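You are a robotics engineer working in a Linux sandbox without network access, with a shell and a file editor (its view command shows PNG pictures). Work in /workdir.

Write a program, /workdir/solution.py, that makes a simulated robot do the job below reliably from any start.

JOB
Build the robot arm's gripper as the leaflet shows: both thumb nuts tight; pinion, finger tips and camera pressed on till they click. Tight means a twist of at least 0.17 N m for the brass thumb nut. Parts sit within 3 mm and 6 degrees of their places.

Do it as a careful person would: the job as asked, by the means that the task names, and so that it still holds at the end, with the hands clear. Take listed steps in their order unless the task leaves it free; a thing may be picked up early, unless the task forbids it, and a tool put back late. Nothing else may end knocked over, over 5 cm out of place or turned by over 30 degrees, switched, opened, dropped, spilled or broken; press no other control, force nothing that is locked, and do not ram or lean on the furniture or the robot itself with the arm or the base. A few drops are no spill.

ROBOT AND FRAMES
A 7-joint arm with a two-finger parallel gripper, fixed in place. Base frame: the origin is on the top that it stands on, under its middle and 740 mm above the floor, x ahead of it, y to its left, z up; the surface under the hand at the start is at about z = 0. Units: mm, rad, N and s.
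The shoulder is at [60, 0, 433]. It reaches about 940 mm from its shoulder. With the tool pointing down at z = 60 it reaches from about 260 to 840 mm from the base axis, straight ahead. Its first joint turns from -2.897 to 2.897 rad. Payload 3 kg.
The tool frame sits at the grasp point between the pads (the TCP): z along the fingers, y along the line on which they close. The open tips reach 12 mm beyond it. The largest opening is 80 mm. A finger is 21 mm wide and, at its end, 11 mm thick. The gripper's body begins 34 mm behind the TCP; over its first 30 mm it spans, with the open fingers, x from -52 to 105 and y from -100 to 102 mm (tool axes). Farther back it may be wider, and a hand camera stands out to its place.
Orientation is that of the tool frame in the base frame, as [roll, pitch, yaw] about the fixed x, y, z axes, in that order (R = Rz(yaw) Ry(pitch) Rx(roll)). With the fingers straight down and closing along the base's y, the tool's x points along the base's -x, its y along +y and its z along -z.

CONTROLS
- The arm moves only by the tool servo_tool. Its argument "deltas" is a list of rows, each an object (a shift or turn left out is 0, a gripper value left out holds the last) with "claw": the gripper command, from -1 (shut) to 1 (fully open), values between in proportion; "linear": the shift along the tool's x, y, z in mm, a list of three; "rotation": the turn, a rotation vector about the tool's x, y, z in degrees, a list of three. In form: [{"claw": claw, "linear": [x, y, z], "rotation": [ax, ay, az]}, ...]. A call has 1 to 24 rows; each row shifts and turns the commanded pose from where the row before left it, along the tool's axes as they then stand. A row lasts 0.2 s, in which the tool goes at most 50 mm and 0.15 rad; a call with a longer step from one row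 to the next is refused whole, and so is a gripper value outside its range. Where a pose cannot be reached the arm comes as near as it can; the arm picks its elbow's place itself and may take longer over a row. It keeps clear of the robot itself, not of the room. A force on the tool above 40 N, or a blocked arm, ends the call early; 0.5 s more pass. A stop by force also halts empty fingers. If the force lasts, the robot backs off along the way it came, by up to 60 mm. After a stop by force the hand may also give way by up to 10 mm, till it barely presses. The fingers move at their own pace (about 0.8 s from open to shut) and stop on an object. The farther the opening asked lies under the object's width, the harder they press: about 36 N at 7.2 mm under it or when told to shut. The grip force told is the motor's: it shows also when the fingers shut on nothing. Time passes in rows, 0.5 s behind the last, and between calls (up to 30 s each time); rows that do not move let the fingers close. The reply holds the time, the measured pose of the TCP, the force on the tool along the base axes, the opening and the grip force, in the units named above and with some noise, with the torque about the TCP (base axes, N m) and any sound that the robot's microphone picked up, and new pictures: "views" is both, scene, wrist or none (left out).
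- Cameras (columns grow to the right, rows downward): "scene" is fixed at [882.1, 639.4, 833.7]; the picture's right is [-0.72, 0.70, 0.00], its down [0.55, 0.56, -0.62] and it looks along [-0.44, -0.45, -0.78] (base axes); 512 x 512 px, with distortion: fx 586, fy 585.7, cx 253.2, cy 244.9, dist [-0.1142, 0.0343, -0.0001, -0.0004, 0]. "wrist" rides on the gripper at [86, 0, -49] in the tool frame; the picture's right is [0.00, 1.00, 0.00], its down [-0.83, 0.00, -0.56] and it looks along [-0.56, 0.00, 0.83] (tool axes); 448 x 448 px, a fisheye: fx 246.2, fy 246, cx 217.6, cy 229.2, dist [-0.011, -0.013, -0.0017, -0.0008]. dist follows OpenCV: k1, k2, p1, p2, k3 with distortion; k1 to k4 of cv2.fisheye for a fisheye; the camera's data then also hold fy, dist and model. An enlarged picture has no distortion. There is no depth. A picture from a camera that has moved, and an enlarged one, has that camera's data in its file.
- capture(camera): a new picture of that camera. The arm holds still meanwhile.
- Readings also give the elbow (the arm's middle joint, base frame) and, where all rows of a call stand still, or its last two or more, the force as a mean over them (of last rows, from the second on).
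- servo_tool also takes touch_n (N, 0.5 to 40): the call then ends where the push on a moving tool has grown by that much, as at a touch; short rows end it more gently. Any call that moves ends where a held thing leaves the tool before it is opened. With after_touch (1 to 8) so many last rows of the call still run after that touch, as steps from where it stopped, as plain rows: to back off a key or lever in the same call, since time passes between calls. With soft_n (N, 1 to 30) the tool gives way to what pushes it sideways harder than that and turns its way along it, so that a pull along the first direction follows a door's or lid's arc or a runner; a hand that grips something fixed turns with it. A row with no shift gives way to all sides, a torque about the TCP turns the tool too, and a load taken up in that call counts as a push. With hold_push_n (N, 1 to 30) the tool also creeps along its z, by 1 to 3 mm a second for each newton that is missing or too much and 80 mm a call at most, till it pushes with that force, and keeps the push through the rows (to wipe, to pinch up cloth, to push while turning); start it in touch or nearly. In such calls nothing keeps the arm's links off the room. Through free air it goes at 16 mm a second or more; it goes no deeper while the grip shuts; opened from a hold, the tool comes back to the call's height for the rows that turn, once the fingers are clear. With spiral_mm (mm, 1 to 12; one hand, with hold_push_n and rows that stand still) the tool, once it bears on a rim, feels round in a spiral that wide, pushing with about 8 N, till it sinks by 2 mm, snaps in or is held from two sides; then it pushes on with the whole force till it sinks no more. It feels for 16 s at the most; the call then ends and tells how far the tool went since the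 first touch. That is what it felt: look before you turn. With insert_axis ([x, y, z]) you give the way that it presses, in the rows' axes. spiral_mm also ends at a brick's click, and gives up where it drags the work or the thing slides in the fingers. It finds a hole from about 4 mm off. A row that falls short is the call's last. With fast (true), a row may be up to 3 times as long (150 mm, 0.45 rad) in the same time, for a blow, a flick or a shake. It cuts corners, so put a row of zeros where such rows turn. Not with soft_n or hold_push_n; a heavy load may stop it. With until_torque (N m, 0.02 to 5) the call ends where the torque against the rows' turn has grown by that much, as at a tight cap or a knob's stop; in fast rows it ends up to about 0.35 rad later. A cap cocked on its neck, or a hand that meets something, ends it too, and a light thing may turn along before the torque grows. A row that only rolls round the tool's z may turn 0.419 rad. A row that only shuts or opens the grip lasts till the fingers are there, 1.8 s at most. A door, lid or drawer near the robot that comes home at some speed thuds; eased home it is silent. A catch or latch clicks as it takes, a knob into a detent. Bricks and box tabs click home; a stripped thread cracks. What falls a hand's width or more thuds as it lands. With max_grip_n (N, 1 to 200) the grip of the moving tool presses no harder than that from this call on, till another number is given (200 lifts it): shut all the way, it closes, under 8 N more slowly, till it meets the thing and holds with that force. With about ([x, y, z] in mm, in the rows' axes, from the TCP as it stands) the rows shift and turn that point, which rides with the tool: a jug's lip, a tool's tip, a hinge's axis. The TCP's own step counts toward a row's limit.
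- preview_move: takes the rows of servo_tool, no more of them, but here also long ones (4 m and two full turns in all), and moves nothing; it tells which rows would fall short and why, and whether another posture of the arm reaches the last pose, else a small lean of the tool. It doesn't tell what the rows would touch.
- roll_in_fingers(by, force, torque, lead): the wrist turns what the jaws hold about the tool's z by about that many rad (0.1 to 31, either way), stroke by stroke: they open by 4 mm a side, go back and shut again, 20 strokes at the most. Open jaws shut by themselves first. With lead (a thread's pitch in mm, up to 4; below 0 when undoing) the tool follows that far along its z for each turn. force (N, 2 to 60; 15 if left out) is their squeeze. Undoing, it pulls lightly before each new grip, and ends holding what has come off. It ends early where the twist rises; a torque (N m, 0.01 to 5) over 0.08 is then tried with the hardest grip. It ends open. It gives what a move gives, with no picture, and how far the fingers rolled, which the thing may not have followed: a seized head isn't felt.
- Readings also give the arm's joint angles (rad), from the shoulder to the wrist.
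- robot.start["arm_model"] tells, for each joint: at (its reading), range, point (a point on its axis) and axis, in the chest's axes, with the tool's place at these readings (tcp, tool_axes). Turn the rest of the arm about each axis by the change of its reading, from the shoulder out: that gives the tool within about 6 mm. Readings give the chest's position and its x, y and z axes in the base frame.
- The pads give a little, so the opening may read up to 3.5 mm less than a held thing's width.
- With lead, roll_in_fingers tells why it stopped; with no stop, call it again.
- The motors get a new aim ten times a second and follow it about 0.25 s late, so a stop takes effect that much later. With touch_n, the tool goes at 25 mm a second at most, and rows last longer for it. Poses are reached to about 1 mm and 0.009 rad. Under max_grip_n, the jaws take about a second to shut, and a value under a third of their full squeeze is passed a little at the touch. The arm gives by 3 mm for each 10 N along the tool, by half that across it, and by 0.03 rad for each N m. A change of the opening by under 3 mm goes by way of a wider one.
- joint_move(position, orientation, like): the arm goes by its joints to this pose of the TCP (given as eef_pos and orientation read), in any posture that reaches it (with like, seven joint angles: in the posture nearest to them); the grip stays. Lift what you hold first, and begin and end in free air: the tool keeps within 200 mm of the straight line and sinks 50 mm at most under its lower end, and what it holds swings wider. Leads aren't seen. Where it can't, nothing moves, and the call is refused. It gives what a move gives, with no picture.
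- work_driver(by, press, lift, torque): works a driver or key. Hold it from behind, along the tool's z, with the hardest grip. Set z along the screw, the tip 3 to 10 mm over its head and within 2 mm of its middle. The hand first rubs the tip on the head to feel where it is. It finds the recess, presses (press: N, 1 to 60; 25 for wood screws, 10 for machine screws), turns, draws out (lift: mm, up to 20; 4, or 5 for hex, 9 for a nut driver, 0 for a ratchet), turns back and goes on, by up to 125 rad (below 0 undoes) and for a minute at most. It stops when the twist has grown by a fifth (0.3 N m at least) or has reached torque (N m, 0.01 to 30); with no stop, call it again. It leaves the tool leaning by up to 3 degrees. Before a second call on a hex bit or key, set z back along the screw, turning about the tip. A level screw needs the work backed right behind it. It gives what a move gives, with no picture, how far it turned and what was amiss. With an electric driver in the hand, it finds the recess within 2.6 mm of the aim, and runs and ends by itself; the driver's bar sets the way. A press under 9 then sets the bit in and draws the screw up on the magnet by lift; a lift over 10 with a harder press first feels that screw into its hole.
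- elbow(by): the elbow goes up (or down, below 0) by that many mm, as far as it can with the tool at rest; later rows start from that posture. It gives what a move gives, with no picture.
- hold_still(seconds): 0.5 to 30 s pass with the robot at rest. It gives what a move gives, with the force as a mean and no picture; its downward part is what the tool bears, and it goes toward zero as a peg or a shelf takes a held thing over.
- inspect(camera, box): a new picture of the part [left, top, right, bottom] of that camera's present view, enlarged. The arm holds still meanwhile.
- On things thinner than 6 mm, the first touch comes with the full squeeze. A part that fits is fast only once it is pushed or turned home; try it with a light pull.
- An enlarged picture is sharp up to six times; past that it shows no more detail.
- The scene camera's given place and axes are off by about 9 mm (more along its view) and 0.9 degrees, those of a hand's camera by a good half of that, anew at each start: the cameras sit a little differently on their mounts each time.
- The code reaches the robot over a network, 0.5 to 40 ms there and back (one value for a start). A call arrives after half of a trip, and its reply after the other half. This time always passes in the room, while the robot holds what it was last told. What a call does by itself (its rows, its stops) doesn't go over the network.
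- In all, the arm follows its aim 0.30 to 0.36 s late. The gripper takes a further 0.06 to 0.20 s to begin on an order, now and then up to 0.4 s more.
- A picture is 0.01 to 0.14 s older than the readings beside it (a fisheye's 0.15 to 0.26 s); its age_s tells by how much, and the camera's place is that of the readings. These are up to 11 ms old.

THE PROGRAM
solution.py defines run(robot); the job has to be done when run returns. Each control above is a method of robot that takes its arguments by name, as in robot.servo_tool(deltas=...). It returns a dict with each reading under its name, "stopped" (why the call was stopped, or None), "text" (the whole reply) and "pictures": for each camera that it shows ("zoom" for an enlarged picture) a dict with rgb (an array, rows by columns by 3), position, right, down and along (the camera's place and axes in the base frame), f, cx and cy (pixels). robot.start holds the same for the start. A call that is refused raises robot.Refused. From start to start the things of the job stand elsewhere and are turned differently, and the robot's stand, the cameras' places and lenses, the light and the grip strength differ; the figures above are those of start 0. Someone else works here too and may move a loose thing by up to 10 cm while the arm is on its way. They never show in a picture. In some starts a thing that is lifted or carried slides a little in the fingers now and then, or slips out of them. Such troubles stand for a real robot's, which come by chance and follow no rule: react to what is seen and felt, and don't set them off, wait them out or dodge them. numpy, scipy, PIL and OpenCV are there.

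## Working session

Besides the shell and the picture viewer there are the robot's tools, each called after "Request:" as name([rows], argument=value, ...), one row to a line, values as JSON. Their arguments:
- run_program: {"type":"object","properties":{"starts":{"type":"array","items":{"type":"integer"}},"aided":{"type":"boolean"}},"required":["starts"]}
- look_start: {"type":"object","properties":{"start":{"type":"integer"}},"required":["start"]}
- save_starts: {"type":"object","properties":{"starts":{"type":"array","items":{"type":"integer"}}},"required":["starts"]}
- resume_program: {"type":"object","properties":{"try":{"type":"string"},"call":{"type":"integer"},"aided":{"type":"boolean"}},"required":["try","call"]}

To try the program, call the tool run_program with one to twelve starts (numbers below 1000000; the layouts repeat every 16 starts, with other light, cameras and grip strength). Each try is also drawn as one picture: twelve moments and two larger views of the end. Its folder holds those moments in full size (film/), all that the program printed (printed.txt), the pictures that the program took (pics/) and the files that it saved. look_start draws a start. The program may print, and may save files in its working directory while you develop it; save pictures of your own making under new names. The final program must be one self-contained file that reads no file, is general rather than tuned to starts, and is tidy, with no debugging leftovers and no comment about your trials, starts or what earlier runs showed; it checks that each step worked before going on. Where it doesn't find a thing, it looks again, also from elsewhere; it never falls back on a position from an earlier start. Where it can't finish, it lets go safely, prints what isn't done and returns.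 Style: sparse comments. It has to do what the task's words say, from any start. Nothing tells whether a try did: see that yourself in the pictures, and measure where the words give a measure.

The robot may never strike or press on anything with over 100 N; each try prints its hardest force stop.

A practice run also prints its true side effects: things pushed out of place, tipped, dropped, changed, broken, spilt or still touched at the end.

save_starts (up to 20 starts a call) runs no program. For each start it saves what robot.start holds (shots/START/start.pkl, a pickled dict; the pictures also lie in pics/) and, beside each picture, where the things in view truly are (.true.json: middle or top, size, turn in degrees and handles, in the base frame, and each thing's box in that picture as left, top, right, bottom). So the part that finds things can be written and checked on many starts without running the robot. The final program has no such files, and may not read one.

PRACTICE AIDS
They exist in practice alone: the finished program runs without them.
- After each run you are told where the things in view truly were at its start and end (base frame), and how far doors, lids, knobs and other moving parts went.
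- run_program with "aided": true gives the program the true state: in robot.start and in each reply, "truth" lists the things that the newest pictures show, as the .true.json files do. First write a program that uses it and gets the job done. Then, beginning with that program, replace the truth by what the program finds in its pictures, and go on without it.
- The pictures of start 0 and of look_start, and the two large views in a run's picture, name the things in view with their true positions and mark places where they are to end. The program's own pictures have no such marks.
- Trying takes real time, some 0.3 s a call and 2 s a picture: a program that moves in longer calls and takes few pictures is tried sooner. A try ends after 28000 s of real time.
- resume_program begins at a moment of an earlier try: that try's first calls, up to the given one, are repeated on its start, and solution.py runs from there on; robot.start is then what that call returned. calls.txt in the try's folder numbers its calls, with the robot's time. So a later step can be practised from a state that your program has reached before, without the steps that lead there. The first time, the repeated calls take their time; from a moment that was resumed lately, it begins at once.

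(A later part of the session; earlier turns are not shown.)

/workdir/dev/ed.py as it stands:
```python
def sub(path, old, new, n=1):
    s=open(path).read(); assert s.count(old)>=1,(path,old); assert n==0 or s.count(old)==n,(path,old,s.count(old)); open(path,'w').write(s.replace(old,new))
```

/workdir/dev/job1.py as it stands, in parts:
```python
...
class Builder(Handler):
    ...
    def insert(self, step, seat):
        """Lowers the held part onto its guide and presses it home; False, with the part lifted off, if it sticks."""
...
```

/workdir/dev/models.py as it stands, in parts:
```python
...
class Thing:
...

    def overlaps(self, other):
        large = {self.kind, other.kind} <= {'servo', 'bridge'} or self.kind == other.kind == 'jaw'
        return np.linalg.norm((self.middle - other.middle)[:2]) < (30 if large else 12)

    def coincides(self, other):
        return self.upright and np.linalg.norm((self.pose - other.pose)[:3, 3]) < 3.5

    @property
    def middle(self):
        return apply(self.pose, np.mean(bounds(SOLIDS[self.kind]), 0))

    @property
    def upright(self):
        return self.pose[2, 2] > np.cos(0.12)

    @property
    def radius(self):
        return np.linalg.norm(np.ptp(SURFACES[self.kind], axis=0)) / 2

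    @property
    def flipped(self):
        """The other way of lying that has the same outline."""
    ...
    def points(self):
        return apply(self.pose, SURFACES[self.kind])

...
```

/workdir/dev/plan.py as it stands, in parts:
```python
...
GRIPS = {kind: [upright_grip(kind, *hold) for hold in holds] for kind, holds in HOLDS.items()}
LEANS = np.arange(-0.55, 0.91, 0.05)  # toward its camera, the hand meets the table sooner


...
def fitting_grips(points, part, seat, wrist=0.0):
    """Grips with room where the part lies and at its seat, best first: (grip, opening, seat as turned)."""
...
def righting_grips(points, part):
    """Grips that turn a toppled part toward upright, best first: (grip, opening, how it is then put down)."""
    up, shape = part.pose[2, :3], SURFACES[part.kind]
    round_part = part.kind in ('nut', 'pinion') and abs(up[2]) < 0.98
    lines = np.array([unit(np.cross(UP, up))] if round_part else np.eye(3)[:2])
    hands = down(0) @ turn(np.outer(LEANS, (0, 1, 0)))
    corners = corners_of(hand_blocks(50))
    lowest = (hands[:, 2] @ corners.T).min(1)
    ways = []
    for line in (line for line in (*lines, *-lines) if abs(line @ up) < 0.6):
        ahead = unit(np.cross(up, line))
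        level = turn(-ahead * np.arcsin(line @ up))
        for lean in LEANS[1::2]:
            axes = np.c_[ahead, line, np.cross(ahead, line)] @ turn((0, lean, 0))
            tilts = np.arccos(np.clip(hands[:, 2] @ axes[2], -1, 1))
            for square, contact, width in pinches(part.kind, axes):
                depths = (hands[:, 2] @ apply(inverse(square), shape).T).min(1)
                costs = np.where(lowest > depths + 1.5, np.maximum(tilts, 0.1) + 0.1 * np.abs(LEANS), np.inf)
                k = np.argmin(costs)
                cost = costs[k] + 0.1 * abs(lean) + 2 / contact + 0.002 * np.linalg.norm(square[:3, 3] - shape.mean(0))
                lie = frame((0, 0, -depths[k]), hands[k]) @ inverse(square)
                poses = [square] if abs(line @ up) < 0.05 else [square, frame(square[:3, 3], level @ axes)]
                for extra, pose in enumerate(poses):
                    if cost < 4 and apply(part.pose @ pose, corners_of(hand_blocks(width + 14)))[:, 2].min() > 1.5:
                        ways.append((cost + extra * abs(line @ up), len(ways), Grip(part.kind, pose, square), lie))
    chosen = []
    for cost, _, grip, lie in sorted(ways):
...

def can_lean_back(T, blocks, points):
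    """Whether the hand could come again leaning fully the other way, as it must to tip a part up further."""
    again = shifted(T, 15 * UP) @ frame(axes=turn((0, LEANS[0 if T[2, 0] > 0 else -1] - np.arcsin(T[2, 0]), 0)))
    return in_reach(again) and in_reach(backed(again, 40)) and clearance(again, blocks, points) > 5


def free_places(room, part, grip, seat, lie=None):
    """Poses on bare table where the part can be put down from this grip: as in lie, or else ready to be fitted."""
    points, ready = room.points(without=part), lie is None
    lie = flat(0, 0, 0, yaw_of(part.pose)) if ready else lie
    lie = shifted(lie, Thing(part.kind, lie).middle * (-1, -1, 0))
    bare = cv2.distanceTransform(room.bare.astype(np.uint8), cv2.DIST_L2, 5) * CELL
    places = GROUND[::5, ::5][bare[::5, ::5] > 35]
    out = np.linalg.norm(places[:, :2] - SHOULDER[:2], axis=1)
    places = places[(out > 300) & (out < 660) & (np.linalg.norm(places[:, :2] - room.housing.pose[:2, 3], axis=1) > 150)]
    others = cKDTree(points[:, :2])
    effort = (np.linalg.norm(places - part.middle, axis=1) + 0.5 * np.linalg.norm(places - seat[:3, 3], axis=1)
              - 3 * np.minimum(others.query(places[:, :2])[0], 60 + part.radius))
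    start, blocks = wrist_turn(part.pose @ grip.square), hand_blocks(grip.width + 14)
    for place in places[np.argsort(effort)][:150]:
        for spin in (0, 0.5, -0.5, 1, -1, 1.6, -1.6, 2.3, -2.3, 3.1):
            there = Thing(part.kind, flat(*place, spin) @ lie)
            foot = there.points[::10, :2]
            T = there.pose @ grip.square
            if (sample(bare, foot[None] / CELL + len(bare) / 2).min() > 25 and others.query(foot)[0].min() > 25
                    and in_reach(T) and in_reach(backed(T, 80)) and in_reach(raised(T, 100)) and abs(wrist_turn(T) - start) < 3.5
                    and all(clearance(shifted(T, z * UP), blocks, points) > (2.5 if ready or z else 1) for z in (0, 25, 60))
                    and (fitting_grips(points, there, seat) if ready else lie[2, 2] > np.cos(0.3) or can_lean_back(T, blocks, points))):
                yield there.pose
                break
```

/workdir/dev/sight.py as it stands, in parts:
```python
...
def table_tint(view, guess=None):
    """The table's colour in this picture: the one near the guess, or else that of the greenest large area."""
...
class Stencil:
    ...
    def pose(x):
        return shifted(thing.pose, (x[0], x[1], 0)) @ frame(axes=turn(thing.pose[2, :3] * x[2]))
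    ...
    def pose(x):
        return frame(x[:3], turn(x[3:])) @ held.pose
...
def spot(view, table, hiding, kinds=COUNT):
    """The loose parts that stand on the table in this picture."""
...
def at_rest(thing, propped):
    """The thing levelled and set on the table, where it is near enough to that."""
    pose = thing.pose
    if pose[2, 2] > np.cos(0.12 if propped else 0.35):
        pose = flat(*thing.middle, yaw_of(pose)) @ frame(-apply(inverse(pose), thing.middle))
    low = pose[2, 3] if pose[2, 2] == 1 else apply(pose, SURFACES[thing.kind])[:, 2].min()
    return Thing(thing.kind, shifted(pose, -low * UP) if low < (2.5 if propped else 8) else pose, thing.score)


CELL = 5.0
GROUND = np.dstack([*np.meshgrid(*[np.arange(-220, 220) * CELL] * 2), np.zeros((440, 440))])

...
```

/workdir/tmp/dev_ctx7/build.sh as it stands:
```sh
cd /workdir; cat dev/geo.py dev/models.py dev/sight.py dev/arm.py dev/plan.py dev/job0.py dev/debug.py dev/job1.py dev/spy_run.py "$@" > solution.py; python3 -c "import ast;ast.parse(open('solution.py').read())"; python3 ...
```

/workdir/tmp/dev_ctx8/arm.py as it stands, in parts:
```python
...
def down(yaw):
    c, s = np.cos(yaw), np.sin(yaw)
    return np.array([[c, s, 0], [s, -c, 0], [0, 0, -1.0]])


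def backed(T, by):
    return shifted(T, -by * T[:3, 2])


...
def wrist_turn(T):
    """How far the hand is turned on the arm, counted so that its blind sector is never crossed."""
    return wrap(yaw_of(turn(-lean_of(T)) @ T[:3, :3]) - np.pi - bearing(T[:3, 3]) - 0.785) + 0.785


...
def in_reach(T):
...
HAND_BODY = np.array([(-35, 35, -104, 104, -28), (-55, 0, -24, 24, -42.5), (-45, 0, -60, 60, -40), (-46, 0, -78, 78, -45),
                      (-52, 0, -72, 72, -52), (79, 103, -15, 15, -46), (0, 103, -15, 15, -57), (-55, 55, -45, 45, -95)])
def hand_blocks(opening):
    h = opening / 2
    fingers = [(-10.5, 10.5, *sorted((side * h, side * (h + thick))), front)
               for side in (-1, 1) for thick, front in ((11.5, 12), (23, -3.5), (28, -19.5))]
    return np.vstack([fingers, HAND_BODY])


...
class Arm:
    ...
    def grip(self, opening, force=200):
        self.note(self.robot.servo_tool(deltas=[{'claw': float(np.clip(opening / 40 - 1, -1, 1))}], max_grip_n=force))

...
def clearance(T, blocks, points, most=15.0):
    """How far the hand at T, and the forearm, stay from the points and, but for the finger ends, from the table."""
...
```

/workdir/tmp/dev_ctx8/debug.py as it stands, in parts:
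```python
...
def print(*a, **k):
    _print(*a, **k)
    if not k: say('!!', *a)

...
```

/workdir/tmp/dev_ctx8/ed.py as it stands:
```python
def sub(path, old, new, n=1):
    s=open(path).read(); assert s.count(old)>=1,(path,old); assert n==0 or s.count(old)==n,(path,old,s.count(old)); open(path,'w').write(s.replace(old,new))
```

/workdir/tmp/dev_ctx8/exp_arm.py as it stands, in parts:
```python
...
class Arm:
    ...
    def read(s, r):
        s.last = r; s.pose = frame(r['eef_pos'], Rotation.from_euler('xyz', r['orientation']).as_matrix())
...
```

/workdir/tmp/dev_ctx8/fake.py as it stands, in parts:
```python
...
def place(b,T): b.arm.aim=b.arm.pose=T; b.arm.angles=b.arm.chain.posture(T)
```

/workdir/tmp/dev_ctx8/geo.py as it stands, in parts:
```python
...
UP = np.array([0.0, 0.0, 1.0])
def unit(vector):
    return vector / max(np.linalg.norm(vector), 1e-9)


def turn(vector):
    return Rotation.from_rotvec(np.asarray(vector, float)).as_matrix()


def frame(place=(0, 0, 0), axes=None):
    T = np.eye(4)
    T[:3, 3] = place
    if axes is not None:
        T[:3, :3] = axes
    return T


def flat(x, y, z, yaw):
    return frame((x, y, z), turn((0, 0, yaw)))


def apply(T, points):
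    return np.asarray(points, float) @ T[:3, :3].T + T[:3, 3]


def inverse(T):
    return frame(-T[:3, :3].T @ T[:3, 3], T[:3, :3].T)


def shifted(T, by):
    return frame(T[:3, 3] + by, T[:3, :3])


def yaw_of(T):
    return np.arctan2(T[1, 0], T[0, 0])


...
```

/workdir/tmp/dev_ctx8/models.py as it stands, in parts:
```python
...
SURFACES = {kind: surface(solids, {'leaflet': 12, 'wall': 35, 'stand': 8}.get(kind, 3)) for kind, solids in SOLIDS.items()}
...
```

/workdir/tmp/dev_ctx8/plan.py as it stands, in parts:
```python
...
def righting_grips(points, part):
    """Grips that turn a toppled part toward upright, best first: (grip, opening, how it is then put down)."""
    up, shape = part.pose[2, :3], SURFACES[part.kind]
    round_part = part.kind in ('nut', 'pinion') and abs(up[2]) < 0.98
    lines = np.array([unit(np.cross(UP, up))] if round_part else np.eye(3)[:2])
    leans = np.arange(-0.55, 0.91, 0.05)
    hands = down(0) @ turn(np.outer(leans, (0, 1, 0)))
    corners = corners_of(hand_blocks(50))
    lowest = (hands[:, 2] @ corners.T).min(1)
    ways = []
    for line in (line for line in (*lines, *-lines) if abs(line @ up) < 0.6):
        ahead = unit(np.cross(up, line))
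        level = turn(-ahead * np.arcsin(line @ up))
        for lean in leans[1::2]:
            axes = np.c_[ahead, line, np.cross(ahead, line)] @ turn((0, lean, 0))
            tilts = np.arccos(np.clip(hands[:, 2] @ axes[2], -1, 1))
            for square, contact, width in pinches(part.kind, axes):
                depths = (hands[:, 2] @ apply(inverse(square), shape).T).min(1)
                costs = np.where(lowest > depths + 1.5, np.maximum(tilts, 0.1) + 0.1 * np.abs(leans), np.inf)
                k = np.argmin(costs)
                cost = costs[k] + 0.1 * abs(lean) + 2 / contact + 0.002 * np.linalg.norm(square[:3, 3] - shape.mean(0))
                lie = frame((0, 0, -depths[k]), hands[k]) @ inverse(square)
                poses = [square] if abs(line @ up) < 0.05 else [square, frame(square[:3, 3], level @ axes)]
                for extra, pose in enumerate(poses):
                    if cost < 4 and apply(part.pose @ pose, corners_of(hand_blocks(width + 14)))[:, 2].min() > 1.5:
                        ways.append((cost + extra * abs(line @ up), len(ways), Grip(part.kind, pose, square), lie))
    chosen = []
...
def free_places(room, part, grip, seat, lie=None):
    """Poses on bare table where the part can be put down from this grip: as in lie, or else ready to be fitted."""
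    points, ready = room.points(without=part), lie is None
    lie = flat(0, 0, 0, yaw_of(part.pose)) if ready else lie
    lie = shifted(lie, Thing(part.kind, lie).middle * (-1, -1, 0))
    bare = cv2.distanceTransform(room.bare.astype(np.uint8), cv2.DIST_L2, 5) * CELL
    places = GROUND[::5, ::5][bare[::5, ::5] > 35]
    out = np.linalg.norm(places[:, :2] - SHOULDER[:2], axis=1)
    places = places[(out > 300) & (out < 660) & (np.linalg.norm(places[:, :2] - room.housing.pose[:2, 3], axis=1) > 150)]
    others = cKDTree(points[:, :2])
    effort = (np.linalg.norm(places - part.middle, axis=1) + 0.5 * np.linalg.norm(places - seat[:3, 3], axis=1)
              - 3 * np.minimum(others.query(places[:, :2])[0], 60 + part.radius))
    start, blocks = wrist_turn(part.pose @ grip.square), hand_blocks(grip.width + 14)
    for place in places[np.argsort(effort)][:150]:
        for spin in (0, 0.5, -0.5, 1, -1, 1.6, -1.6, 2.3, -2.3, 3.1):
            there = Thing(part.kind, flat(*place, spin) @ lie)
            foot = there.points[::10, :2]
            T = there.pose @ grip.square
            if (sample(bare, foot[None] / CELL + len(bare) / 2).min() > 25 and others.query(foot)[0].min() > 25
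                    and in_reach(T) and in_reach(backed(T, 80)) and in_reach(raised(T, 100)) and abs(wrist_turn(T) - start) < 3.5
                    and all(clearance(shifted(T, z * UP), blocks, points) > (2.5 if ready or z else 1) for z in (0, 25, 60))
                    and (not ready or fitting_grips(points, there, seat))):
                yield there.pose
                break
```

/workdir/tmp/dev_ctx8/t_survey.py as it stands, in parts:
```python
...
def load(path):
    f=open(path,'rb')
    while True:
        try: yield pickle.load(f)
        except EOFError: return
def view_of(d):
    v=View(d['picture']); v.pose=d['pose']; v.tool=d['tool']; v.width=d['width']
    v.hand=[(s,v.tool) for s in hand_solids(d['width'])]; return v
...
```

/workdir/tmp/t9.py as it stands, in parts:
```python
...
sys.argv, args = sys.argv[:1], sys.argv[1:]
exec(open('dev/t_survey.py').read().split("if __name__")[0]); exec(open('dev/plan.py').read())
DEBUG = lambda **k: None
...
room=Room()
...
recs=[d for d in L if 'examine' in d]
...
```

```bash
cd /workdir; cat > tmp/t11.py <<'EOF'
exec(open('tmp/t9.py').read().split("for i in map")[0])
d=recs[3]; others=[Thing(*t) for t in d['others']]; room.fixed=others
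u=np.array([0.93,-0.36,0]); u=unit(u)
for ysign in (1,-1):
    y=UP*ysign; P=frame(axes=np.c_[np.cross(y,u),y,u]); q=Thing('servo',P); P=shifted(P,np.array([261.2,620.7,10])-q.middle)
    part=Thing('servo',P)
    _r=room_to_grip
    seen=set()
    def room_to_grip(part,grip,points):
        T=part.pose@grip.pose; r=_r(part,grip,points)
        key=(round(float(np.arcsin(T[2,0])),2),round(wrist_turn(T),1))
        if key not in seen:
            seen.add(key); print(key,in_reach(T),in_reach(backed(T,grip.depth+20)),round(grip.depth),round(clearance(T,HAND_BODY,points,5),1),r)
        return r
    list(islice(righting_grips(room.points(),part),1)); room_to_grip=_r
    print()
EOF
python3 tmp/t11.py runs/048_start95/log.pkl 3
```

```text
(0.9, np.float64(-1.6)) True True 26 0.0 (0, 0)
(-0.5, np.float64(1.5)) True True 22 0.0 (0, 0)
(0.8, np.float64(-1.6)) True True 27 0.0 (0, 0)
(-0.4, np.float64(1.5)) True True 22 0.0 (0, 0)
(-0.3, np.float64(1.5)) True True 22 0.0 (0, 0)
(0.7, np.float64(-1.6)) True True 26 0.0 (0, 0)
(0.6, np.float64(-1.6)) True True 26 0.0 (0, 0)
(-0.2, np.float64(1.5)) True True 20 0.0 (0, 0)
(0.5, np.float64(-1.6)) True True 26 0.0 (0, 0)
(0.9, np.float64(-1.7)) True True 34 0.0 (0, 0)
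(0.8, np.float64(-1.7)) True True 31 0.0 (0, 0)
(-0.1, np.float64(1.5)) True True 18 0.0 (0, 0)

(-0.5, np.float64(1.5)) True True 22 0.0 (0, 0)
(0.9, np.float64(-1.6)) True True 26 0.0 (0, 0)
(-0.4, np.float64(1.5)) True True 22 0.0 (0, 0)
(0.8, np.float64(-1.6)) True True 27 0.0 (0, 0)
(-0.3, np.float64(1.5)) True True 22 0.0 (0, 0)
(0.7, np.float64(-1.6)) True True 26 0.0 (0, 0)
(0.6, np.float64(-1.6)) True True 26 0.0 (0, 0)
(-0.2, np.float64(1.5)) True True 20 0.0 (0, 0)
(0.9, np.float64(-1.7)) True True 34 0.0 (0, 0)
(0.5, np.float64(-1.6)) True True 26 0.0 (0, 0)
(0.8, np.float64(-1.7)) True True 31 0.0 (0, 0)
(-0.1, np.float64(1.5)) True True 18 0.0 (0, 0)
(0.7, np.float64(-1.7)) True True 30 0.0 (0, 0)
```

```bash
cd /workdir; python3 - <<'EOF'
import sys; sys.path.insert(0,'dev')
from ed import sub
sub('dev/plan.py',"""def can_lean_back(T, blocks, points):
    \"\"\"Whether the hand could come again leaning fully the other way, as it must to tip a part up further.\"\"\"
    again = shifted(T, 15 * UP) @ frame(axes=turn((0, LEANS[0 if T[2, 0] > 0 else -1] - np.arcsin(T[2, 0]), 0)))
    return in_reach(again) and in_reach(backed(again, 40)) and clearance(again, blocks, points) > 5
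""","""def can_lean_back(T, blocks, points):
    \"\"\"Whether the hand could come again leaning fully the other way, as it must to tip a part up further.\"\"\"
    again = T @ frame(axes=turn((0, LEANS[0 if T[2, 0] > 0 else -1] - np.arcsin(T[2, 0]), 0)))
    lowered = points + (again[2, 3] - 5) * UP
    return in_reach(again) and in_reach(backed(again, 50)) and clearance(shifted(again, 30 * UP), blocks, lowered + 30 * UP) > 5
""")
sub('dev/plan.py',"""    lowered = points + (again[2, 3] - 5) * UP
    return in_reach(again) and in_reach(backed(again, 50)) and clearance(shifted(again, 30 * UP), blocks, lowered + 30 * UP) > 5
""","""    return in_reach(again) and in_reach(backed(again, 50)) and clearance(shifted(again, 15 * UP), blocks, points + 35 * UP) > 5
""")
sub('dev/sight.py',"""    pose = thing.pose
    if pose[2, 2] > np.cos(0.12 if propped else 0.35):
        pose = flat(*thing.middle, yaw_of(pose)) @ frame(-apply(inverse(pose), thing.middle))
    low = pose[2, 3] if pose[2, 2] == 1 else apply(pose, SURFACES[thing.kind])[:, 2].min()
    return Thing(thing.kind, shifted(pose, -low * UP) if low < (2.5 if propped else 8) else pose, thing.score)
""","""    pose = thing.pose
    steepest = max((*pose[:3, :3].T, *-pose[:3, :3].T), key=lambda axis: axis[2])
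    if pose[2, 2] > np.cos(0.12 if propped else 0.35):
        pose = flat(*thing.middle, yaw_of(pose)) @ frame(-apply(inverse(pose), thing.middle))
    elif steepest[2] > np.cos(0.12) and not propped:
        pose = frame(thing.middle, turn(np.cross(steepest, UP))) @ frame(-thing.middle) @ pose
    low = pose[2, 3] if pose[2, 2] == 1 else apply(pose, SURFACES[thing.kind])[:, 2].min()
    return Thing(thing.kind, shifted(pose, -low * UP) if low < (2.5 if propped else 8) else pose, thing.score)
""")
EOF
sed -i '/^d=recs\[0\]/,$d' tmp/t9.py; python3 tmp/t9.py runs/048_start95/log.pkl 0,3,4,5,6,7;  python3 tmp/t9.py runs/046_start66/log.pkl 0;  python3 tmp/t9.py runs/046_start68/log.pkl 3,4; python3 tmp/t9.py runs/047_start79/log.pkl 0,1,5; python3 tmp/t9.py runs/047_start82/log.pkl 0,1
```

```text
none
none
none
none
none
none
none
3 [439.6  293.71   7.  ] [ 0. -0. -1.] (np.float64(2.57), 'lean', np.float64(0.3), 'left', np.float64(2.04)) -> [230.45 321.96  17.07] 1.1
3 [214.52 330.85  12.06] [-0.87  0.49 -0.  ] (np.float64(0.51), 'lean', np.float64(0.9), 'left', np.float64(0.12)) -> [275.74 324.59   0.82] 0.3
4 [401.77 328.97  12.06] [-0.91 -0.42  0.  ] (np.float64(1.0), 'lean', np.float64(0.3), 'left', np.float64(0.72)) -> [154.61 324.67   4.55] 2.9
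4 [138.03 325.85  12.06] [-1.    0.07  0.  ] (np.float64(0.64), 'lean', np.float64(0.4), 'left', np.float64(0.27)) -> [151.12 326.5    1.84] 0.4
none
1 [375.14 574.41  22.22] [-0.42  0.29  0.86] (np.float64(0.25), 'lean', np.float64(0.1), 'left', np.float64(0.09)) -> [347.21 551.15  -1.38] 4.1
5 [445.71 574.45   9.19] [ 0.15  0.99 -0.01] (np.float64(1.24), 'lean', np.float64(0.31), 'left', np.float64(1.03)) -> [240.4  586.16  -1.59] 2.1
5 [240.99 632.93  19.45] [-0.75  0.66 -0.  ] (np.float64(0.4), 'lean', np.float64(0.9), 'left', np.float64(0.12)) -> [220.59 603.59  -1.95] 0.9
0 [239.36 295.38   7.  ] [ 0.  0. -1.] (np.float64(2.57), 'lean', np.float64(0.3), 'left', np.float64(2.04)) -> [400.16  43.76  17.07] 1.1
0 [399.69  62.    12.06] [-0.03  1.   -0.  ] (np.float64(0.57), 'lean', np.float64(0.5), 'left', np.float64(0.22)) -> [400.77  73.67   1.5 ] 0.4
1 [279.42 252.29  11.95] [-0.84  0.55 -0.  ] (np.float64(0.69), 'lean', np.float64(0.3), 'left', np.float64(0.37)) -> [374.97  47.45   2.4 ] 0.7
1 [375.13  62.    11.94] [0.01 1.   0.  ] (np.float64(0.55), 'lean', np.float64(0.5), 'left', np.float64(0.17)) -> [375.56  73.95   1.12] 0.4
```

```bash
cd /workdir; python3 - <<'EOF'
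import sys; sys.path.insert(0,'dev')
from ed import sub
sub('dev/plan.py',"""                    and (fitting_grips(points, there, seat) if ready else lie[2, 2] > np.cos(0.3) or can_lean_back(T, blocks, points))):
                yield there.pose
                break
""","""                    and (not ready or fitting_grips(points, there, seat))):
                if lie[2, 2] > np.cos(0.3) or np.linalg.norm(place - part.middle) > 60 and can_lean_back(T, blocks, points):
                    yield there.pose
                    break
                poor.append(there.pose)
    yield from poor
""")
sub('dev/plan.py',"""    start, blocks = wrist_turn(part.pose @ grip.square), hand_blocks(grip.width + 14)
""","""    start, blocks, poor = wrist_turn(part.pose @ grip.square), hand_blocks(grip.width + 14), []
""")
sub('dev/plan.py',"clearance(shifted(again, 15 * UP), blocks, points + 35 * UP) > 5","clearance(shifted(again, 15 * UP), blocks, points + 20 * UP) > 3")
EOF
python3 tmp/t9.py runs/048_start95/log.pkl 0,3,4,7;  python3 tmp/t9.py runs/046_start66/log.pkl 0;  python3 tmp/t9.py runs/046_start68/log.pkl 3,4; python3 tmp/t9.py runs/047_start79/log.pkl 0,1,5; grep -A3 "examined servo \[450" runs/046_start66/say.txt | cut -c1-150; grep -A3 "examined jaw" runs/047_start79/say.txt | head -5 | cut -c1-150
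```

```text
0 [162.32 341.92  10.  ] [-0.39 -0.92 -0.  ] (np.float64(0.75), 'lean', np.float64(0.1), 'left', np.float64(0.57)) -> [ 84.7  379.67   5.13] 1.7
0 [106.77 365.09  10.  ] [ 0.56 -0.83 -0.  ] (np.float64(0.67), 'lean', np.float64(0.2), 'left', np.float64(0.47)) -> [ 85.83 378.02   4.31] 1.6
0 [106.77 365.09  10.  ] [ 0.56 -0.83 -0.  ] (np.float64(0.67), 'lean', np.float64(0.2), 'left', np.float64(0.47)) -> [ 85.83 378.02   4.31] 1.6
3 [162.51 342.61  10.  ] [-0.39 -0.92  0.  ] (np.float64(0.75), 'lean', np.float64(0.1), 'left', np.float64(0.57)) -> [101.27 390.94   5.13] 1.7
3 [106.73 365.07  10.  ] [ 0.56 -0.83  0.  ] (np.float64(0.68), 'lean', np.float64(0.2), 'left', np.float64(0.47)) -> [102.4  389.28   4.31] 1.7
3 [106.73 365.07  10.  ] [ 0.56 -0.83 -0.  ] (np.float64(0.68), 'lean', np.float64(0.2), 'left', np.float64(0.47)) -> [102.4  389.28   4.31] 1.7
4 [131.64 364.69  10.  ] [ 0.53 -0.85  0.  ] (np.float64(0.69), 'lean', np.float64(0.2), 'left', np.float64(0.47)) -> [102.95 389.18   4.31] 1.7
4 [106.34 364.81  10.  ] [ 0.53 -0.85 -0.  ] (np.float64(0.67), 'lean', np.float64(0.2), 'left', np.float64(0.47)) -> [102.95 389.18   4.31] 1.7
4 [106.34 364.81  10.  ] [ 0.53 -0.85 -0.  ] (np.float64(0.67), 'lean', np.float64(0.2), 'left', np.float64(0.47)) -> [102.95 389.18   4.31] 1.7
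7 [107.96 360.78  10.  ] [ 0.56 -0.83  0.  ] (np.float64(0.67), 'lean', np.float64(0.2), 'left', np.float64(0.47)) -> [102.34 389.29   4.31] 1.7
7 [106.77 365.09  10.  ] [ 0.56 -0.83 -0.  ] (np.float64(0.68), 'lean', np.float64(0.2), 'left', np.float64(0.47)) -> [102.34 389.29   4.31] 1.7
7 [106.77 365.09  10.  ] [ 0.56 -0.83 -0.  ] (np.float64(0.68), 'lean', np.float64(0.2), 'left', np.float64(0.47)) -> [102.34 389.29   4.31] 1.7
0 [450.29 236.39  48.3 ] [ 0.92 -0.38 -0.07] (np.float64(0.58), 'lean', np.float64(0.44), 'left', np.float64(0.34)) -> [536.52 430.12   3.16] 1.8
0 [514.46 430.73  10.  ] [-0.88  0.48 -0.  ] (np.float64(0.49), 'lean', np.float64(0.4), 'left', np.float64(0.27)) -> [535.21 430.83   2.54] 1.1
3 [439.6  293.71   7.  ] [ 0. -0. -1.] (np.float64(2.57), 'lean', np.float64(0.3), 'left', np.float64(2.04)) -> [269.69 303.27  17.07] 0.9
3 [285.22 293.72  12.06] [ 0.85 -0.52 -0.  ] (np.float64(0.62), 'lean', np.float64(0.5), 'left', np.float64(0.17)) -> [273.99 325.62   1.16] 0.4
4 [401.77 328.97  12.06] [-0.91 -0.42  0.  ] (np.float64(0.69), 'lean', np.float64(0.3), 'left', np.float64(0.37)) -> [426.52 327.03   2.5 ] 1.3
4 [417.82 315.39  12.06] [-0.6 -0.8  0. ] (np.float64(1.8), 'lean', np.float64(0.7), 'left', np.float64(1.37)) -> [429.11 330.5   10.45] 2.1
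4 [417.82 315.39  12.06] [-0.6 -0.8 -0. ] (np.float64(1.8), 'lean', np.float64(0.7), 'left', np.float64(1.37)) -> [429.11 330.5   10.45] 2.1
0 [402.74 772.6   21.88] [0.03 0.52 0.85] (np.float64(0.92), 'lean', np.float64(0.5), 'left', np.float64(0.5)) -> [307.01 569.2   -7.72] 4.3
0 [315.28 607.03  19.45] [-0.81  0.59 -0.  ] (np.float64(0.4), 'lean', np.float64(0.9), 'left', np.float64(0.12)) -> [347.76 550.89  -1.95] 0.9
1 [375.14 574.41  22.22] [-0.42  0.29  0.86] (np.float64(0.25), 'lean', np.float64(0.1), 'left', np.float64(0.09)) -> [347.21 551.15  -1.38] 4.0
5 [445.71 574.45   9.19] [ 0.15  0.99 -0.01] (np.float64(1.04), 'lean', np.float64(0.37), 'left', np.float64(0.83)) -> [413.13 533.69  -5.17] 1.7
5 [456.66 534.98  19.45] [0.55 0.83 0.  ] (np.float64(0.52), 'lean', np.float64(0.4), 'left', np.float64(0.27)) -> [473.35 551.96  -4.33] 1.0
examined servo [450.1 236.4  48.4] up [ 0.92 -0.38 -0.12] low 33.0 0.74 3 [('servo', [450.0, 236.0, 49.0], 69.0, 95)]
shift servo (np.float64(0.63), 'lean', np.float64(0.44), 'left', np.float64(0.39))
close [-1.2  0.3] -0.003 0.76
down 132.6 [17.9 -0.4 61.1] F [-0.7  0.6 -0.3] w 47.6
examined jaw [402.7 772.5  22.4] up [0.02 0.51 0.86] low 0.0 0.89 2 [('jaw', [403.0, 773.0, 23.0], 177.0, 31)]
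shift jaw (np.float64(0.86), 'lean', np.float64(0.5), 'left', np.float64(0.48))
close [0.1 0.5] -0.011 0.89
down 188.1 [306.8 147.4  36.8] F [-0.3 -0.3 -0.1] w 24.0
--
```

```bash
cd /workdir; python3 - <<'EOF'
import sys; sys.path.insert(0,'dev')
from ed import sub
s=open('dev/plan.py').read()
a=s.index('def can_lean_back'); b=s.index('def free_places')
s=s[:a]+'''def can_tip(part, points):
    """Whether the hand can come leaning far over toward the top of a part that lies on its side."""
    yaw = np.arctan2(part.pose[1, 2], part.pose[0, 2])
    hands = (frame((*part.middle[:2], 16), down(yaw + half) @ turn((0, lean, 0))) for half, lean in ((np.pi, 0.85), (0, -0.5)))
    return any(in_reach(T) and in_reach(backed(T, 50)) and clearance(T, hand_blocks(60), points) > 2.5 for T in hands)


'''+s[b:]
open('dev/plan.py','w').write(s)
sub('dev/plan.py',"""                    and (not ready or fitting_grips(points, there, seat))):
                if lie[2, 2] > np.cos(0.3) or np.linalg.norm(place - part.middle) > 60 and can_lean_back(T, blocks, points):
                    yield there.pose
                    break
                poor.append(there.pose)
    yield from poor
""","""                    and (fitting_grips(points, there, seat) if ready else not there.on_side or can_tip(there, points))):
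                yield there.pose
                break
""")
sub('dev/plan.py',"""    start, blocks, poor = wrist_turn(part.pose @ grip.square), hand_blocks(grip.width + 14), []
""","""    start, blocks = wrist_turn(part.pose @ grip.square), hand_blocks(grip.width + 14)
""")
sub('dev/plan.py',"""                costs = np.where(lowest > depths + 1.5, np.maximum(tilts, 0.1) + 0.1 * np.abs(LEANS), np.inf)
""","""                costs = np.where(lowest > depths + 1.5, np.maximum(tilts, 0.1) + 0.1 * np.abs(LEANS), np.inf)
""")
sub('dev/plan.py',"""            tilts = np.arccos(np.clip(hands[:, 2] @ axes[2], -1, 1))
""","""            tilts = np.arccos(np.clip(hands[:, 2] @ axes[2], -1, 1))
            if part.on_side:
                tilts = np.where(tilts < steady, tilts, 0.7 + np.abs(tilts - np.pi / 2))
""")
sub('dev/plan.py',"""    \"\"\"Grips that turn a toppled part toward upright, best first: (grip, opening, how it is then put down).\"\"\"
    up, shape = part.pose[2, :3], SURFACES[part.kind]
""","""    \"\"\"Grips that turn a toppled part toward upright, best first: (grip, opening, how it is then put down).

    A part that would only fall back on its side is carried as it lies, to a better place.
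    \"\"\"
    up, shape, steady = part.pose[2, :3], SURFACES[part.kind], 0.35 if part.kind == 'servo' else 0.5
""")
sub('dev/plan.py',"""    hands = down(0) @ turn(np.outer(LEANS, (0, 1, 0)))
""","""    leans = np.arange(-0.55, 0.91, 0.05)
    hands = down(0) @ turn(np.outer(leans, (0, 1, 0)))
""")
sub('dev/plan.py',"for lean in LEANS[1::2]:","for lean in leans[1::2]:")
sub('dev/plan.py',"0.1 * np.abs(LEANS), np.inf)","0.1 * np.abs(leans), np.inf)")
sub('dev/plan.py',"""LEANS = np.arange(-0.55, 0.91, 0.05)  # toward its camera, the hand meets the table sooner
""","")
sub('dev/models.py',"""    @property
    def radius(self):
""","""    @property
    def on_side(self):
        return abs(self.pose[2, 2]) < 0.3

    @property
    def radius(self):
""")
EOF
python3 tmp/t9.py runs/048_start95/log.pkl 0,3,4,7;  python3 tmp/t9.py runs/046_start66/log.pkl 0;  python3 tmp/t9.py runs/046_start68/log.pkl 3,4; python3 tmp/t9.py runs/047_start79/log.pkl 0,1,5;  python3 tmp/t9.py runs/047_start82/log.pkl 0,1
```

```text
0 [162.32 341.92  10.  ] [-0.39 -0.92 -0.  ] (np.float64(0.76), 'lean', np.float64(0.0), 'left', np.float64(1.57)) -> [150.17 374.45  10.  ] 1.1
0 [114.09 380.01  10.  ] [-0.91  0.42  0.  ] (np.float64(0.46), 'lean', np.float64(0.5), 'left', np.float64(0.22)) -> [ 38.95 451.89   2.08] 1.1
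3 [162.51 342.61  10.  ] [-0.39 -0.92  0.  ] (np.float64(0.76), 'lean', np.float64(0.0), 'left', np.float64(1.57)) -> [141.77 356.22  10.  ] 1.1
3 [114.11 380.04  10.  ] [-0.91  0.42  0.  ] (np.float64(0.47), 'lean', np.float64(0.9), 'left', np.float64(0.12)) -> [ 58.75 455.58   1.14] 1.1
4 [131.64 364.69  10.  ] [ 0.53 -0.85  0.  ] (np.float64(0.77), 'lean', np.float64(0.0), 'left', np.float64(1.57)) -> [146.05 361.19  10.  ] 1.1
4 [113.18 377.06  10.  ] [-0.99  0.17  0.  ] (np.float64(0.47), 'lean', np.float64(0.5), 'left', np.float64(0.22)) -> [105.81 384.58   2.08] 1.1
7 [107.96 360.78  10.  ] [ 0.56 -0.83  0.  ] (np.float64(0.77), 'lean', np.float64(0.0), 'left', np.float64(1.57)) -> [121.61 362.1   10.  ] 1.1
7 [ 88.1  376.55  10.  ] [-0.99  0.13 -0.  ] (np.float64(0.47), 'lean', np.float64(0.5), 'left', np.float64(0.22)) -> [105.4  384.82   2.08] 1.1
0 [450.29 236.39  48.3 ] [ 0.92 -0.38 -0.07] (np.float64(0.58), 'lean', np.float64(0.44), 'left', np.float64(0.34)) -> [536.52 430.12   3.16] 1.7
0 [514.46 430.73  10.  ] [-0.88  0.48 -0.  ] (np.float64(0.49), 'lean', np.float64(0.4), 'left', np.float64(0.27)) -> [535.21 430.83   2.54] 1.1
3 [439.6  293.71   7.  ] [ 0. -0. -1.] (np.float64(2.57), 'lean', np.float64(0.3), 'left', np.float64(2.04)) -> [427.88 330.53  17.07] 0.6
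3 [419.46 314.36  12.06] [-0.46 -0.89 -0.  ] (np.float64(0.95), 'lean', np.float64(0.3), 'left', np.float64(1.57)) -> [393.7  328.05  12.06] 0.5
3 [410.8  319.77  12.06] [ 0.9  -0.44  0.  ] (np.float64(0.69), 'lean', np.float64(0.4), 'left', np.float64(0.32)) -> [423.72 326.8    2.15] 0.4
4 [401.77 328.97  12.06] [-0.91 -0.42  0.  ] (np.float64(0.69), 'lean', np.float64(0.3), 'left', np.float64(0.37)) -> [426.52 327.03   2.5 ] 0.3
4 [417.82 315.39  12.06] [-0.6 -0.8  0. ] (np.float64(1.04), 'lean', np.float64(0.8), 'left', np.float64(1.57)) -> [269.27 329.02  12.06] 1.0
4 [284.82 318.1   12.06] [ 0.82 -0.57 -0.  ] (np.float64(0.53), 'lean', np.float64(0.5), 'left', np.float64(0.17)) -> [274.03 325.68   1.17] 0.3
0 [402.74 772.6   21.88] [0.03 0.52 0.85] (np.float64(0.92), 'lean', np.float64(0.5), 'left', np.float64(0.5)) -> [344.44 556.6   -7.72] 4.2
0 [369.84 585.83  19.45] [-0.43  0.9   0.  ] (np.float64(0.57), 'lean', np.float64(0.7), 'left', np.float64(0.32)) -> [352.64 547.36  -5.1 ] 0.9
0 [365.28 582.03  19.45] [-0.81  0.59 -0.  ] (np.float64(0.83), 'lean', np.float64(0.0), 'left', np.float64(1.57)) -> [339.67 603.61   8.  ] 1.2
1 [375.14 574.41  22.22] [-0.42  0.29  0.86] (np.float64(0.25), 'lean', np.float64(0.1), 'left', np.float64(0.09)) -> [347.21 551.15  -1.38] 4.0
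5 [445.71 574.45   9.19] [ 0.15  0.99 -0.01] (np.float64(0.86), 'lean', np.float64(0.31), 'left', np.float64(1.58)) -> [447.95 479.52   8.38] 1.1
5 [440.99 532.93  19.45] [-0.75  0.66  0.  ] (np.float64(0.7), 'lean', np.float64(0.3), 'left', np.float64(0.37)) -> [474.81 550.4   -5.87] 1.1
5 [458.67 516.71  19.45] [ 0.72 -0.69 -0.  ] (np.float64(0.52), 'lean', np.float64(0.4), 'left', np.float64(0.27)) -> [477.02 548.28  -4.33] 1.0
0 [239.36 295.38   7.  ] [ 0.  0. -1.] (np.float64(2.57), 'lean', np.float64(0.3), 'left', np.float64(2.04)) -> [256.18 275.86  17.07] 0.6
0 [238.11 273.34  12.06] [-0.99 -0.14 -0.  ] (np.float64(1.03), 'lean', np.float64(0.6), 'left', np.float64(1.57)) -> [373.83  81.9   12.06] 1.0
0 [377.    63.17  12.06] [ 0.17 -0.99 -0.  ] (np.float64(0.51), 'lean', np.float64(0.9), 'left', np.float64(0.12)) -> [450.11  74.16   0.82] 0.4
1 [279.42 252.29  11.95] [-0.84  0.55 -0.  ] (np.float64(0.69), 'lean', np.float64(0.3), 'left', np.float64(0.37)) -> [326.2  147.75   2.4 ] 0.4
1 [319.36 160.59  11.94] [-0.47  0.88  0.  ] (np.float64(0.85), 'lean', np.float64(0.2), 'left', np.float64(0.47)) -> [326.49 147.2    2.99] 0.3
1 [319.36 160.59  11.94] [-0.47  0.88 -0.  ] (np.float64(0.85), 'lean', np.float64(0.2), 'left', np.float64(0.47)) -> [326.49 147.2    2.99] 0.3
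```

```bash
cd /workdir; cat > tmp/t12.py <<'EOF'
import sys,glob
sys.argv, args = sys.argv[:1], sys.argv[1:]
exec(open('dev/t_survey.py').read().split("if __name__")[0])
for path in sorted(glob.glob(args[0])):
    out=[]
    n=0
    for d in load(path):
        if 'survey' in d:
            n+=1
            if n>int(args[1]): break
            v=view_of(d['survey']); fixed=[Thing(*t) for t in d['fixed']]; tb=table_tint(v)
            hid=[b for t in fixed for b in t.blocks]+v.hand
            parts=spot(v,tb,hid); old=[Thing(*t) for t in d['parts']]
            f=lambda ps:[(p.kind[:3],*p.middle[:2].round().astype(int).tolist(),round(float(p.score),2)) for p in ps if p.kind=='servo']
            same=sorted(p.kind for p in parts)==sorted(p.kind for p in old)
            if f(parts) or f(old) or not same: out.append(f"{f(old)}->{f(parts)}"+('' if same else ' DIFF '+str(sorted(p.kind[:3] for p in old))+str(sorted(p.kind[:3] for p in parts))))
    print(path.split('/')[1],*out,sep='\n   ' if int(args[1])>5 else ' ',flush=True)
EOF
python3 tmp/t12.py 'runs/048_start95/log.pkl' 40 | cut -c1-200 & python3 tmp/t12.py 'runs/04[78]*/log.pkl' 3 > tmp/o.txt; wait; sed "s/'ser', //g" tmp/o.txt | cut -c1-260
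```

```text
048_start95
   [('ser', 99, 371, 0.57)]->[('ser', 99, 371, 0.57)]
   [('ser', 101, 372, 0.56)]->[('ser', 100, 372, 0.61)]
   [('ser', 100, 371, 0.7)]->[('ser', 100, 372, 0.77)]
   [('ser', 217, 313, 0.53)]->[] DIFF ['pin', 'ser', 'tip']['bri', 'pin', 'tip']
   []->[('ser', 217, 312, 0.51)] DIFF ['bri', 'pin', 'tip']['pin', 'ser', 'tip']
   []->[('ser', 166, 351, 0.53)] DIFF ['bri', 'jaw', 'jaw', 'pin', 'tip', 'tip']['bri', 'jaw', 'jaw', 'pin', 'ser', 'tip', 'tip']
   []->[('ser', 160, 344, 0.32)] DIFF ['bri', 'cam', 'jaw', 'nut', 'pin', 'tip', 'tip']['bri', 'cam', 'jaw', 'nut', 'pin', 'ser', 'tip', 'tip']
   [('ser', 247, 315, 0.51)]->[('ser', 247, 315, 0.51)]
   []->[('ser', 112, 367, 0.32)] DIFF ['bri', 'cam', 'nut', 'nut', 'tip', 'tip']['bri', 'cam', 'nut', 'nut', 'ser', 'tip', 'tip']
   [('ser', 248, 315, 0.37)]->[('ser', 248, 315, 0.37)]
   [('ser', 248, 315, 0.38)]->[('ser', 248, 315, 0.38)]
   [('ser', 247, 316, 0.52)]->[('ser', 247, 316, 0.52)]
   []->[('ser', 185, 304, 0.3)] DIFF ['cam', 'nut', 'nut']['cam', 'nut', 'nut', 'ser']
   []->[('ser', 102, 371, 0.49)] DIFF ['nut', 'nut']['nut', 'nut', 'ser']
047_start67 [(496, -201, 0.4)]->[(496, -201, 0.41)] [(494, -201, 0.65), (-184, -228, 0.39)]->[(494, -201, 0.65), (-176, -224, 0.42)] DIFF ['bri', 'cam', 'nut', 'nut', 'tip']['bri', 'bri', 'cam', 'nut', 'nut', 'tip'] [(489, -198, 0.47)]->[(491, -199, 0.48)]
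047_start73 [(728, 75, 0.58)]->[(729, 75, 0.62)]
047_start76 [(642, 121, 0.53)]->[(643, 122, 0.59)]
047_start77 [(477, -415, 0.74)]->[(474, -412, 0.69)] [(477, -413, 0.78)]->[(477, -413, 0.78)] [(477, -413, 0.61)]->[(477, -413, 0.65)]
047_start78 [(638, 317, 0.79)]->[(636, 317, 0.85)]
047_start79 [(105, 375, 0.62)]->[(105, 375, 0.62)] [(101, 372, 0.66)]->[(101, 372, 0.66)] [(102, 371, 0.66)]->[(101, 370, 0.71)]
047_start80 [(561, 329, 0.73), (78, 156, 0.5)]->[(560, 328, 0.74), (78, 156, 0.5)] [(561, 326, 0.49)]->[(561, 327, 0.51)]
047_start81 [(628, 199, 0.56)]->[(629, 198, 0.61)]
047_start82 [(277, 5, 0.49)]->[(277, 5, 0.49), (-68, 275, 0.42)] DIFF ['bri', 'cam', 'nut', 'pin', 'tip']['bri', 'cam', 'nut', 'pin', 'tip']
047_start83 [(492, -199, 0.71)]->[(493, -199, 0.77)]
047_start84 [(563, 81, 0.66)]->[(562, 80, 0.79)] [(562, 80, 0.52)]->[(561, 80, 0.54)] [(553, 82, 0.49)]->[(553, 82, 0.49)]
047_start85 [(481, 299, 0.82)]->[(481, 297, 0.8)] [(481, 297, 0.74)]->[(481, 297, 0.79)] [(479, 297, 0.78)]->[(480, 297, 0.81)]
048_start86 [(254, -130, 0.59)]->[(254, -130, 0.59)] [(255, -129, 0.76), (597, -58, 0.54)]->[(255, -129, 0.76), (597, -58, 0.54)]
048_start87 [(422, 166, 0.78)]->[(422, 166, 0.78)] [(422, 163, 0.76)]->[(422, 163, 0.81)]
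048_start88 [(556, 84, 0.68)]->[(555, 83, 0.71)] [(554, 81, 0.65)]->[(553, 82, 0.68)]
048_start89 [(729, 75, 0.78)]->[(729, 75, 0.78)]
048_start90 [(656, 284, 0.82)]->[(656, 284, 0.82)]
048_start91 [(646, 110, 0.49)]->[(646, 109, 0.54)]
048_start92 [(641, 120, 0.79)]->[(642, 120, 0.83)]
048_start93 [(467, -405, 0.41)]->[(467, -405, 0.41)] [(476, -413, 0.81), (979, -376, 0.43)]->[(476, -413, 0.81), (979, -376, 0.43)] [(476, -414, 0.46)]->[(476, -415, 0.49)]
048_start94 [(637, 317, 0.79)]->[(639, 317, 0.82)]
048_start95 [(99, 371, 0.57)]->[(99, 371, 0.57)] [(101, 372, 0.56)]->[(100, 372, 0.61)]
048_start96 [(560, 327, 0.72)]->[(560, 327, 0.74)]
048_start97 [(628, 199, 0.6)]->[(628, 198, 0.63)] [(636, 202, 0.46)]->[(631, 194, 0.61)]
```

```bash
cd /workdir; grep -l "slid in the fingers" runs/04[5-8]*/say.txt; awk '/== camera/{f=1} f' runs/048_start91/say.txt | cut -c1-190; echo; awk '/== bridge/{f=1} /== thumb nut 1/{f=0} f' runs/048_start94/say.txt | cut -c1-190;  echo; awk '/== bridge/{f=1} /== thumb nut 1/{f=0} f' runs/048_start92/say.txt | cut -c1-190
```

```text
runs/046_start75/say.txt
runs/048_start91/say.txt
== camera 770.2
located camera [386.8 220.5] 8 0.69 0.98
close [-0.5 -0.2] 0.029 0.76
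down 789.5 [-114.1   30.8   26.1] F [0.5 0.9 1.8] w 32.6
held [-0.3  0.  -1.2] [0.6 0.  0. ] 0.72 w 16.7 18.0 ('true', array([-0.8,  0. ,  0. ]), 0)
slide [0. 0. 0.] [0. 0. 0.] 0.0 0.83 0.69 ('true', array([-0.4, -0.5, -0.5]), 0) 
!! Camera: it has slid in the fingers.
set down 807.5 [ 75.8 134.5  26. ] F [ 0.7 -0.4  0.7] w 16.7 stopped in row 13: the force on the tool changed b
located camera [575.  324.5] 1 0.75 1.0
close [-0.3 -0.6] 0.013 0.74
down 828.4 [ 75.3 133.3  27.5] F [-0.3 -0.3  0.3] w 31.5
held [-0.5  0.   0.3] [ 0.1  0.3 -0. ] 0.78 w 17.0 18.0 ('true', array([-1. ,  0.1, -0.1]), 0)
slide [-0. -0.  0.] [0. 0. 0.] 0.0 0.83 0.84 ('true', array([-0.9,  0.3, -0.4]), 0) 
in 845.0 [50.  46.8 61.5] F [ 1.5  0.6 -2.4] w 17.0 heard: snap stopped in row 6: the force on the tool changed by
pressed, left -0.1 846.8 [50.  46.8 61.5] F [-2.8 -1.4  5.4] w 17.0
seated [-0.1 -0.3] -0.001 0.82 [(array([50. , 47.8, 48.7]), 90.0, 0)]
FINAL ser 0.7/0/0 pin 0.1/0/0 jaw 0.9/0/0 jaw 0.8/0/0 bri 1.1/0/0 nut 1.2/0/0 nut 1.3/0/0 tip 1.2/0/0 tip 0.5/0/0 cam 0.2/0/0
!! The gripper is built.

== bridge plate 363.4
located bridge [158.1 178.7] 34 0.84 1.0
shift bridge ((0, 0, 7), 0.88, -4, 0)
close [-0.1 -0.1] 0.001 0.91
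down 386.7 [-334.1   -6.9   24. ] F [ 0.5 -0.5 -0.8] w 42.3
set down 398.1 [-375.2  144.2   24.1] F [-1.2 -0.1  1.2] w 26.8 stopped in row 13: the force on the tool changed b
located bridge [125.4 326.1] 92 0.82 0.87
close [-0.1 -0.3] -0.002 0.93
down 416.4 [-374.6  135.5   34.2] F [ 0.8  0.5 -0.2] w 42.0
missed 416.4 [-374.6  135.5   34.2] F [ 0.8  0.5 -0.2] w 42.0
!! Bridge plate: the fingers did not close on the bridge.
examined bridge [125.1 325.9   8. ] up [0. 0. 1.] low -0.0 0.86 3 [('plate', [125.0, 326.0, 8.0], -88.0, 0)]
close [-0.2 -0.3] 0.002 0.9
down 443.7 [-375.5  134.1   18.7] F [-0.4 -0.1  0.2] w 42.0
held [ 1.  0. -1.] [ 0.2 -0.  -0. ] 0.92 w 26.8 28.0 ('true', array([0.4, 0.3, 0. ]), 0)
slide [ 0. -0.  4.] [0.    0.002 0.   ] 4.1 1.0 0.7 ('true', array([0.3, 0.2, 3.8]), 0) SLID
in 458.0 [-1.3 -0.2 81.2] F [-0.1  0.8  0.7] w 26.8 stopped in row 8: the force on the tool changed by
pressed, left -0.3 459.9 [-0.8  0.  81.2] F [-0.7 -0.3  4.3] w 26.8
seated [-0.2 -0.5] -0.004 0.63 [(array([-0. , -0.1, 67.7]), 180.0, 0)]

== bridge plate 209.8
located bridge [152.8 122.1] 95 0.85 0.82
shift bridge ((0, 0, 7), 0.88, 0, 0)
close [-0.3  0.1] -0.004 0.9
down 230.8 [-342.2  -17.6   23. ] F [ 0.9 -0.6 -0.6] w 29.9
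set down 240.8 [-270.4  135.8   23. ] F [-0.3 -0.7  1.1] w 15.0 stopped in row 13: the force on the tool changed b
located bridge [224.4 275.6] 95 0.88 0.81
close [ 0.5 -0.6] -0.006 0.99
down 261.3 [-275.7  134.6   18.4] F [-0.3 -0.6  0.5] w 41.9
held [-0.3  0.  -1.3] [-0.1 -0.  -0. ] 0.98 w 26.6 28.0 ('true', array([-0.1,  0.2, -0. ]), 0)
DROPPED 268.9 [ -1.7   1.9 135.3] F [ 0.  -0.5 -0.8] w 0.0 heard: thud stopped: the held thing left the tool; the command
!! Bridge plate: the bridge slipped out of the fingers.
examined bridge nothing 3
located bridge [328.5 272.7] 56 0.69 0.52
located bridge [328.6 272.7] 56 0.69 0.52
examined bridge [330.7 268.9  23. ] up [-0.17 -0.61 -0.78] low 0.0 0.47 3 [('plate', [331.0, 269.0, 22.0], -126.0, 15)]
shift bridge (np.float64(2.01), 'lean', np.float64(0.66), 'left', np.float64(1.6))
close [-0.7 -0.4] 0.017 0.22
!! Bridge plate: the bridge is not where it was seen.
examined bridge [331.4 269.4  22. ] up [-0.17  0.19  0.97] low 0.0 0.65 3 [('plate', [331.0, 269.0, 22.0], -126.0, 15)]
shift bridge (np.float64(0.23), 'lean', np.float64(0.25), 'left', np.float64(0.05))
close [-0.4 -1.4] -0.006 0.61
down 367.8 [-170.4  130.    32.3] F [-0.2 -0.1 -0.1] w 42.0
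set down 378.8 [-250.1  135.2   18. ] F [-0.9  0.7  2.1] w 27.0 stopped in row 13: the force on the tool changed b
examined bridge [249.9 275.5   8. ] up [0. 0. 1.] low -0.0 0.84 3 [('plate', [250.0, 275.0, 8.0], -97.0, 0)]
close [ 0.6 -0.5] -0.004 0.98
down 413.1 [-249.3  135.4   20. ] F [-0.3 -0.5  0.2] w 41.9
held [0.3 0.  0.3] [ 0.2 -0.  -0. ] 0.88 w 27.2 28.0 ('true', array([ 0. , -0.3, -0. ]), 0)
slide [-0. -0. -0.] [ 0. -0.  0.] 0.0 1.0 0.71 ('true', array([ 0. , -0.2, -0. ]), 0) 
in 431.4 [ 0.6  0.1 78.7] F [ 0.3  0.  -0.2] w 26.4 stopped in row 8: the force on the tool changed by
pressed, left -0.4 433.2 [ 0.9 -0.2 78.4] F [-0.9 -0.6  4.5] w 26.8
seated [-0.1 -0.1] 0.002 0.64 [(array([-0.1, -0.1, 67.7]), -180.0, 0)]
```

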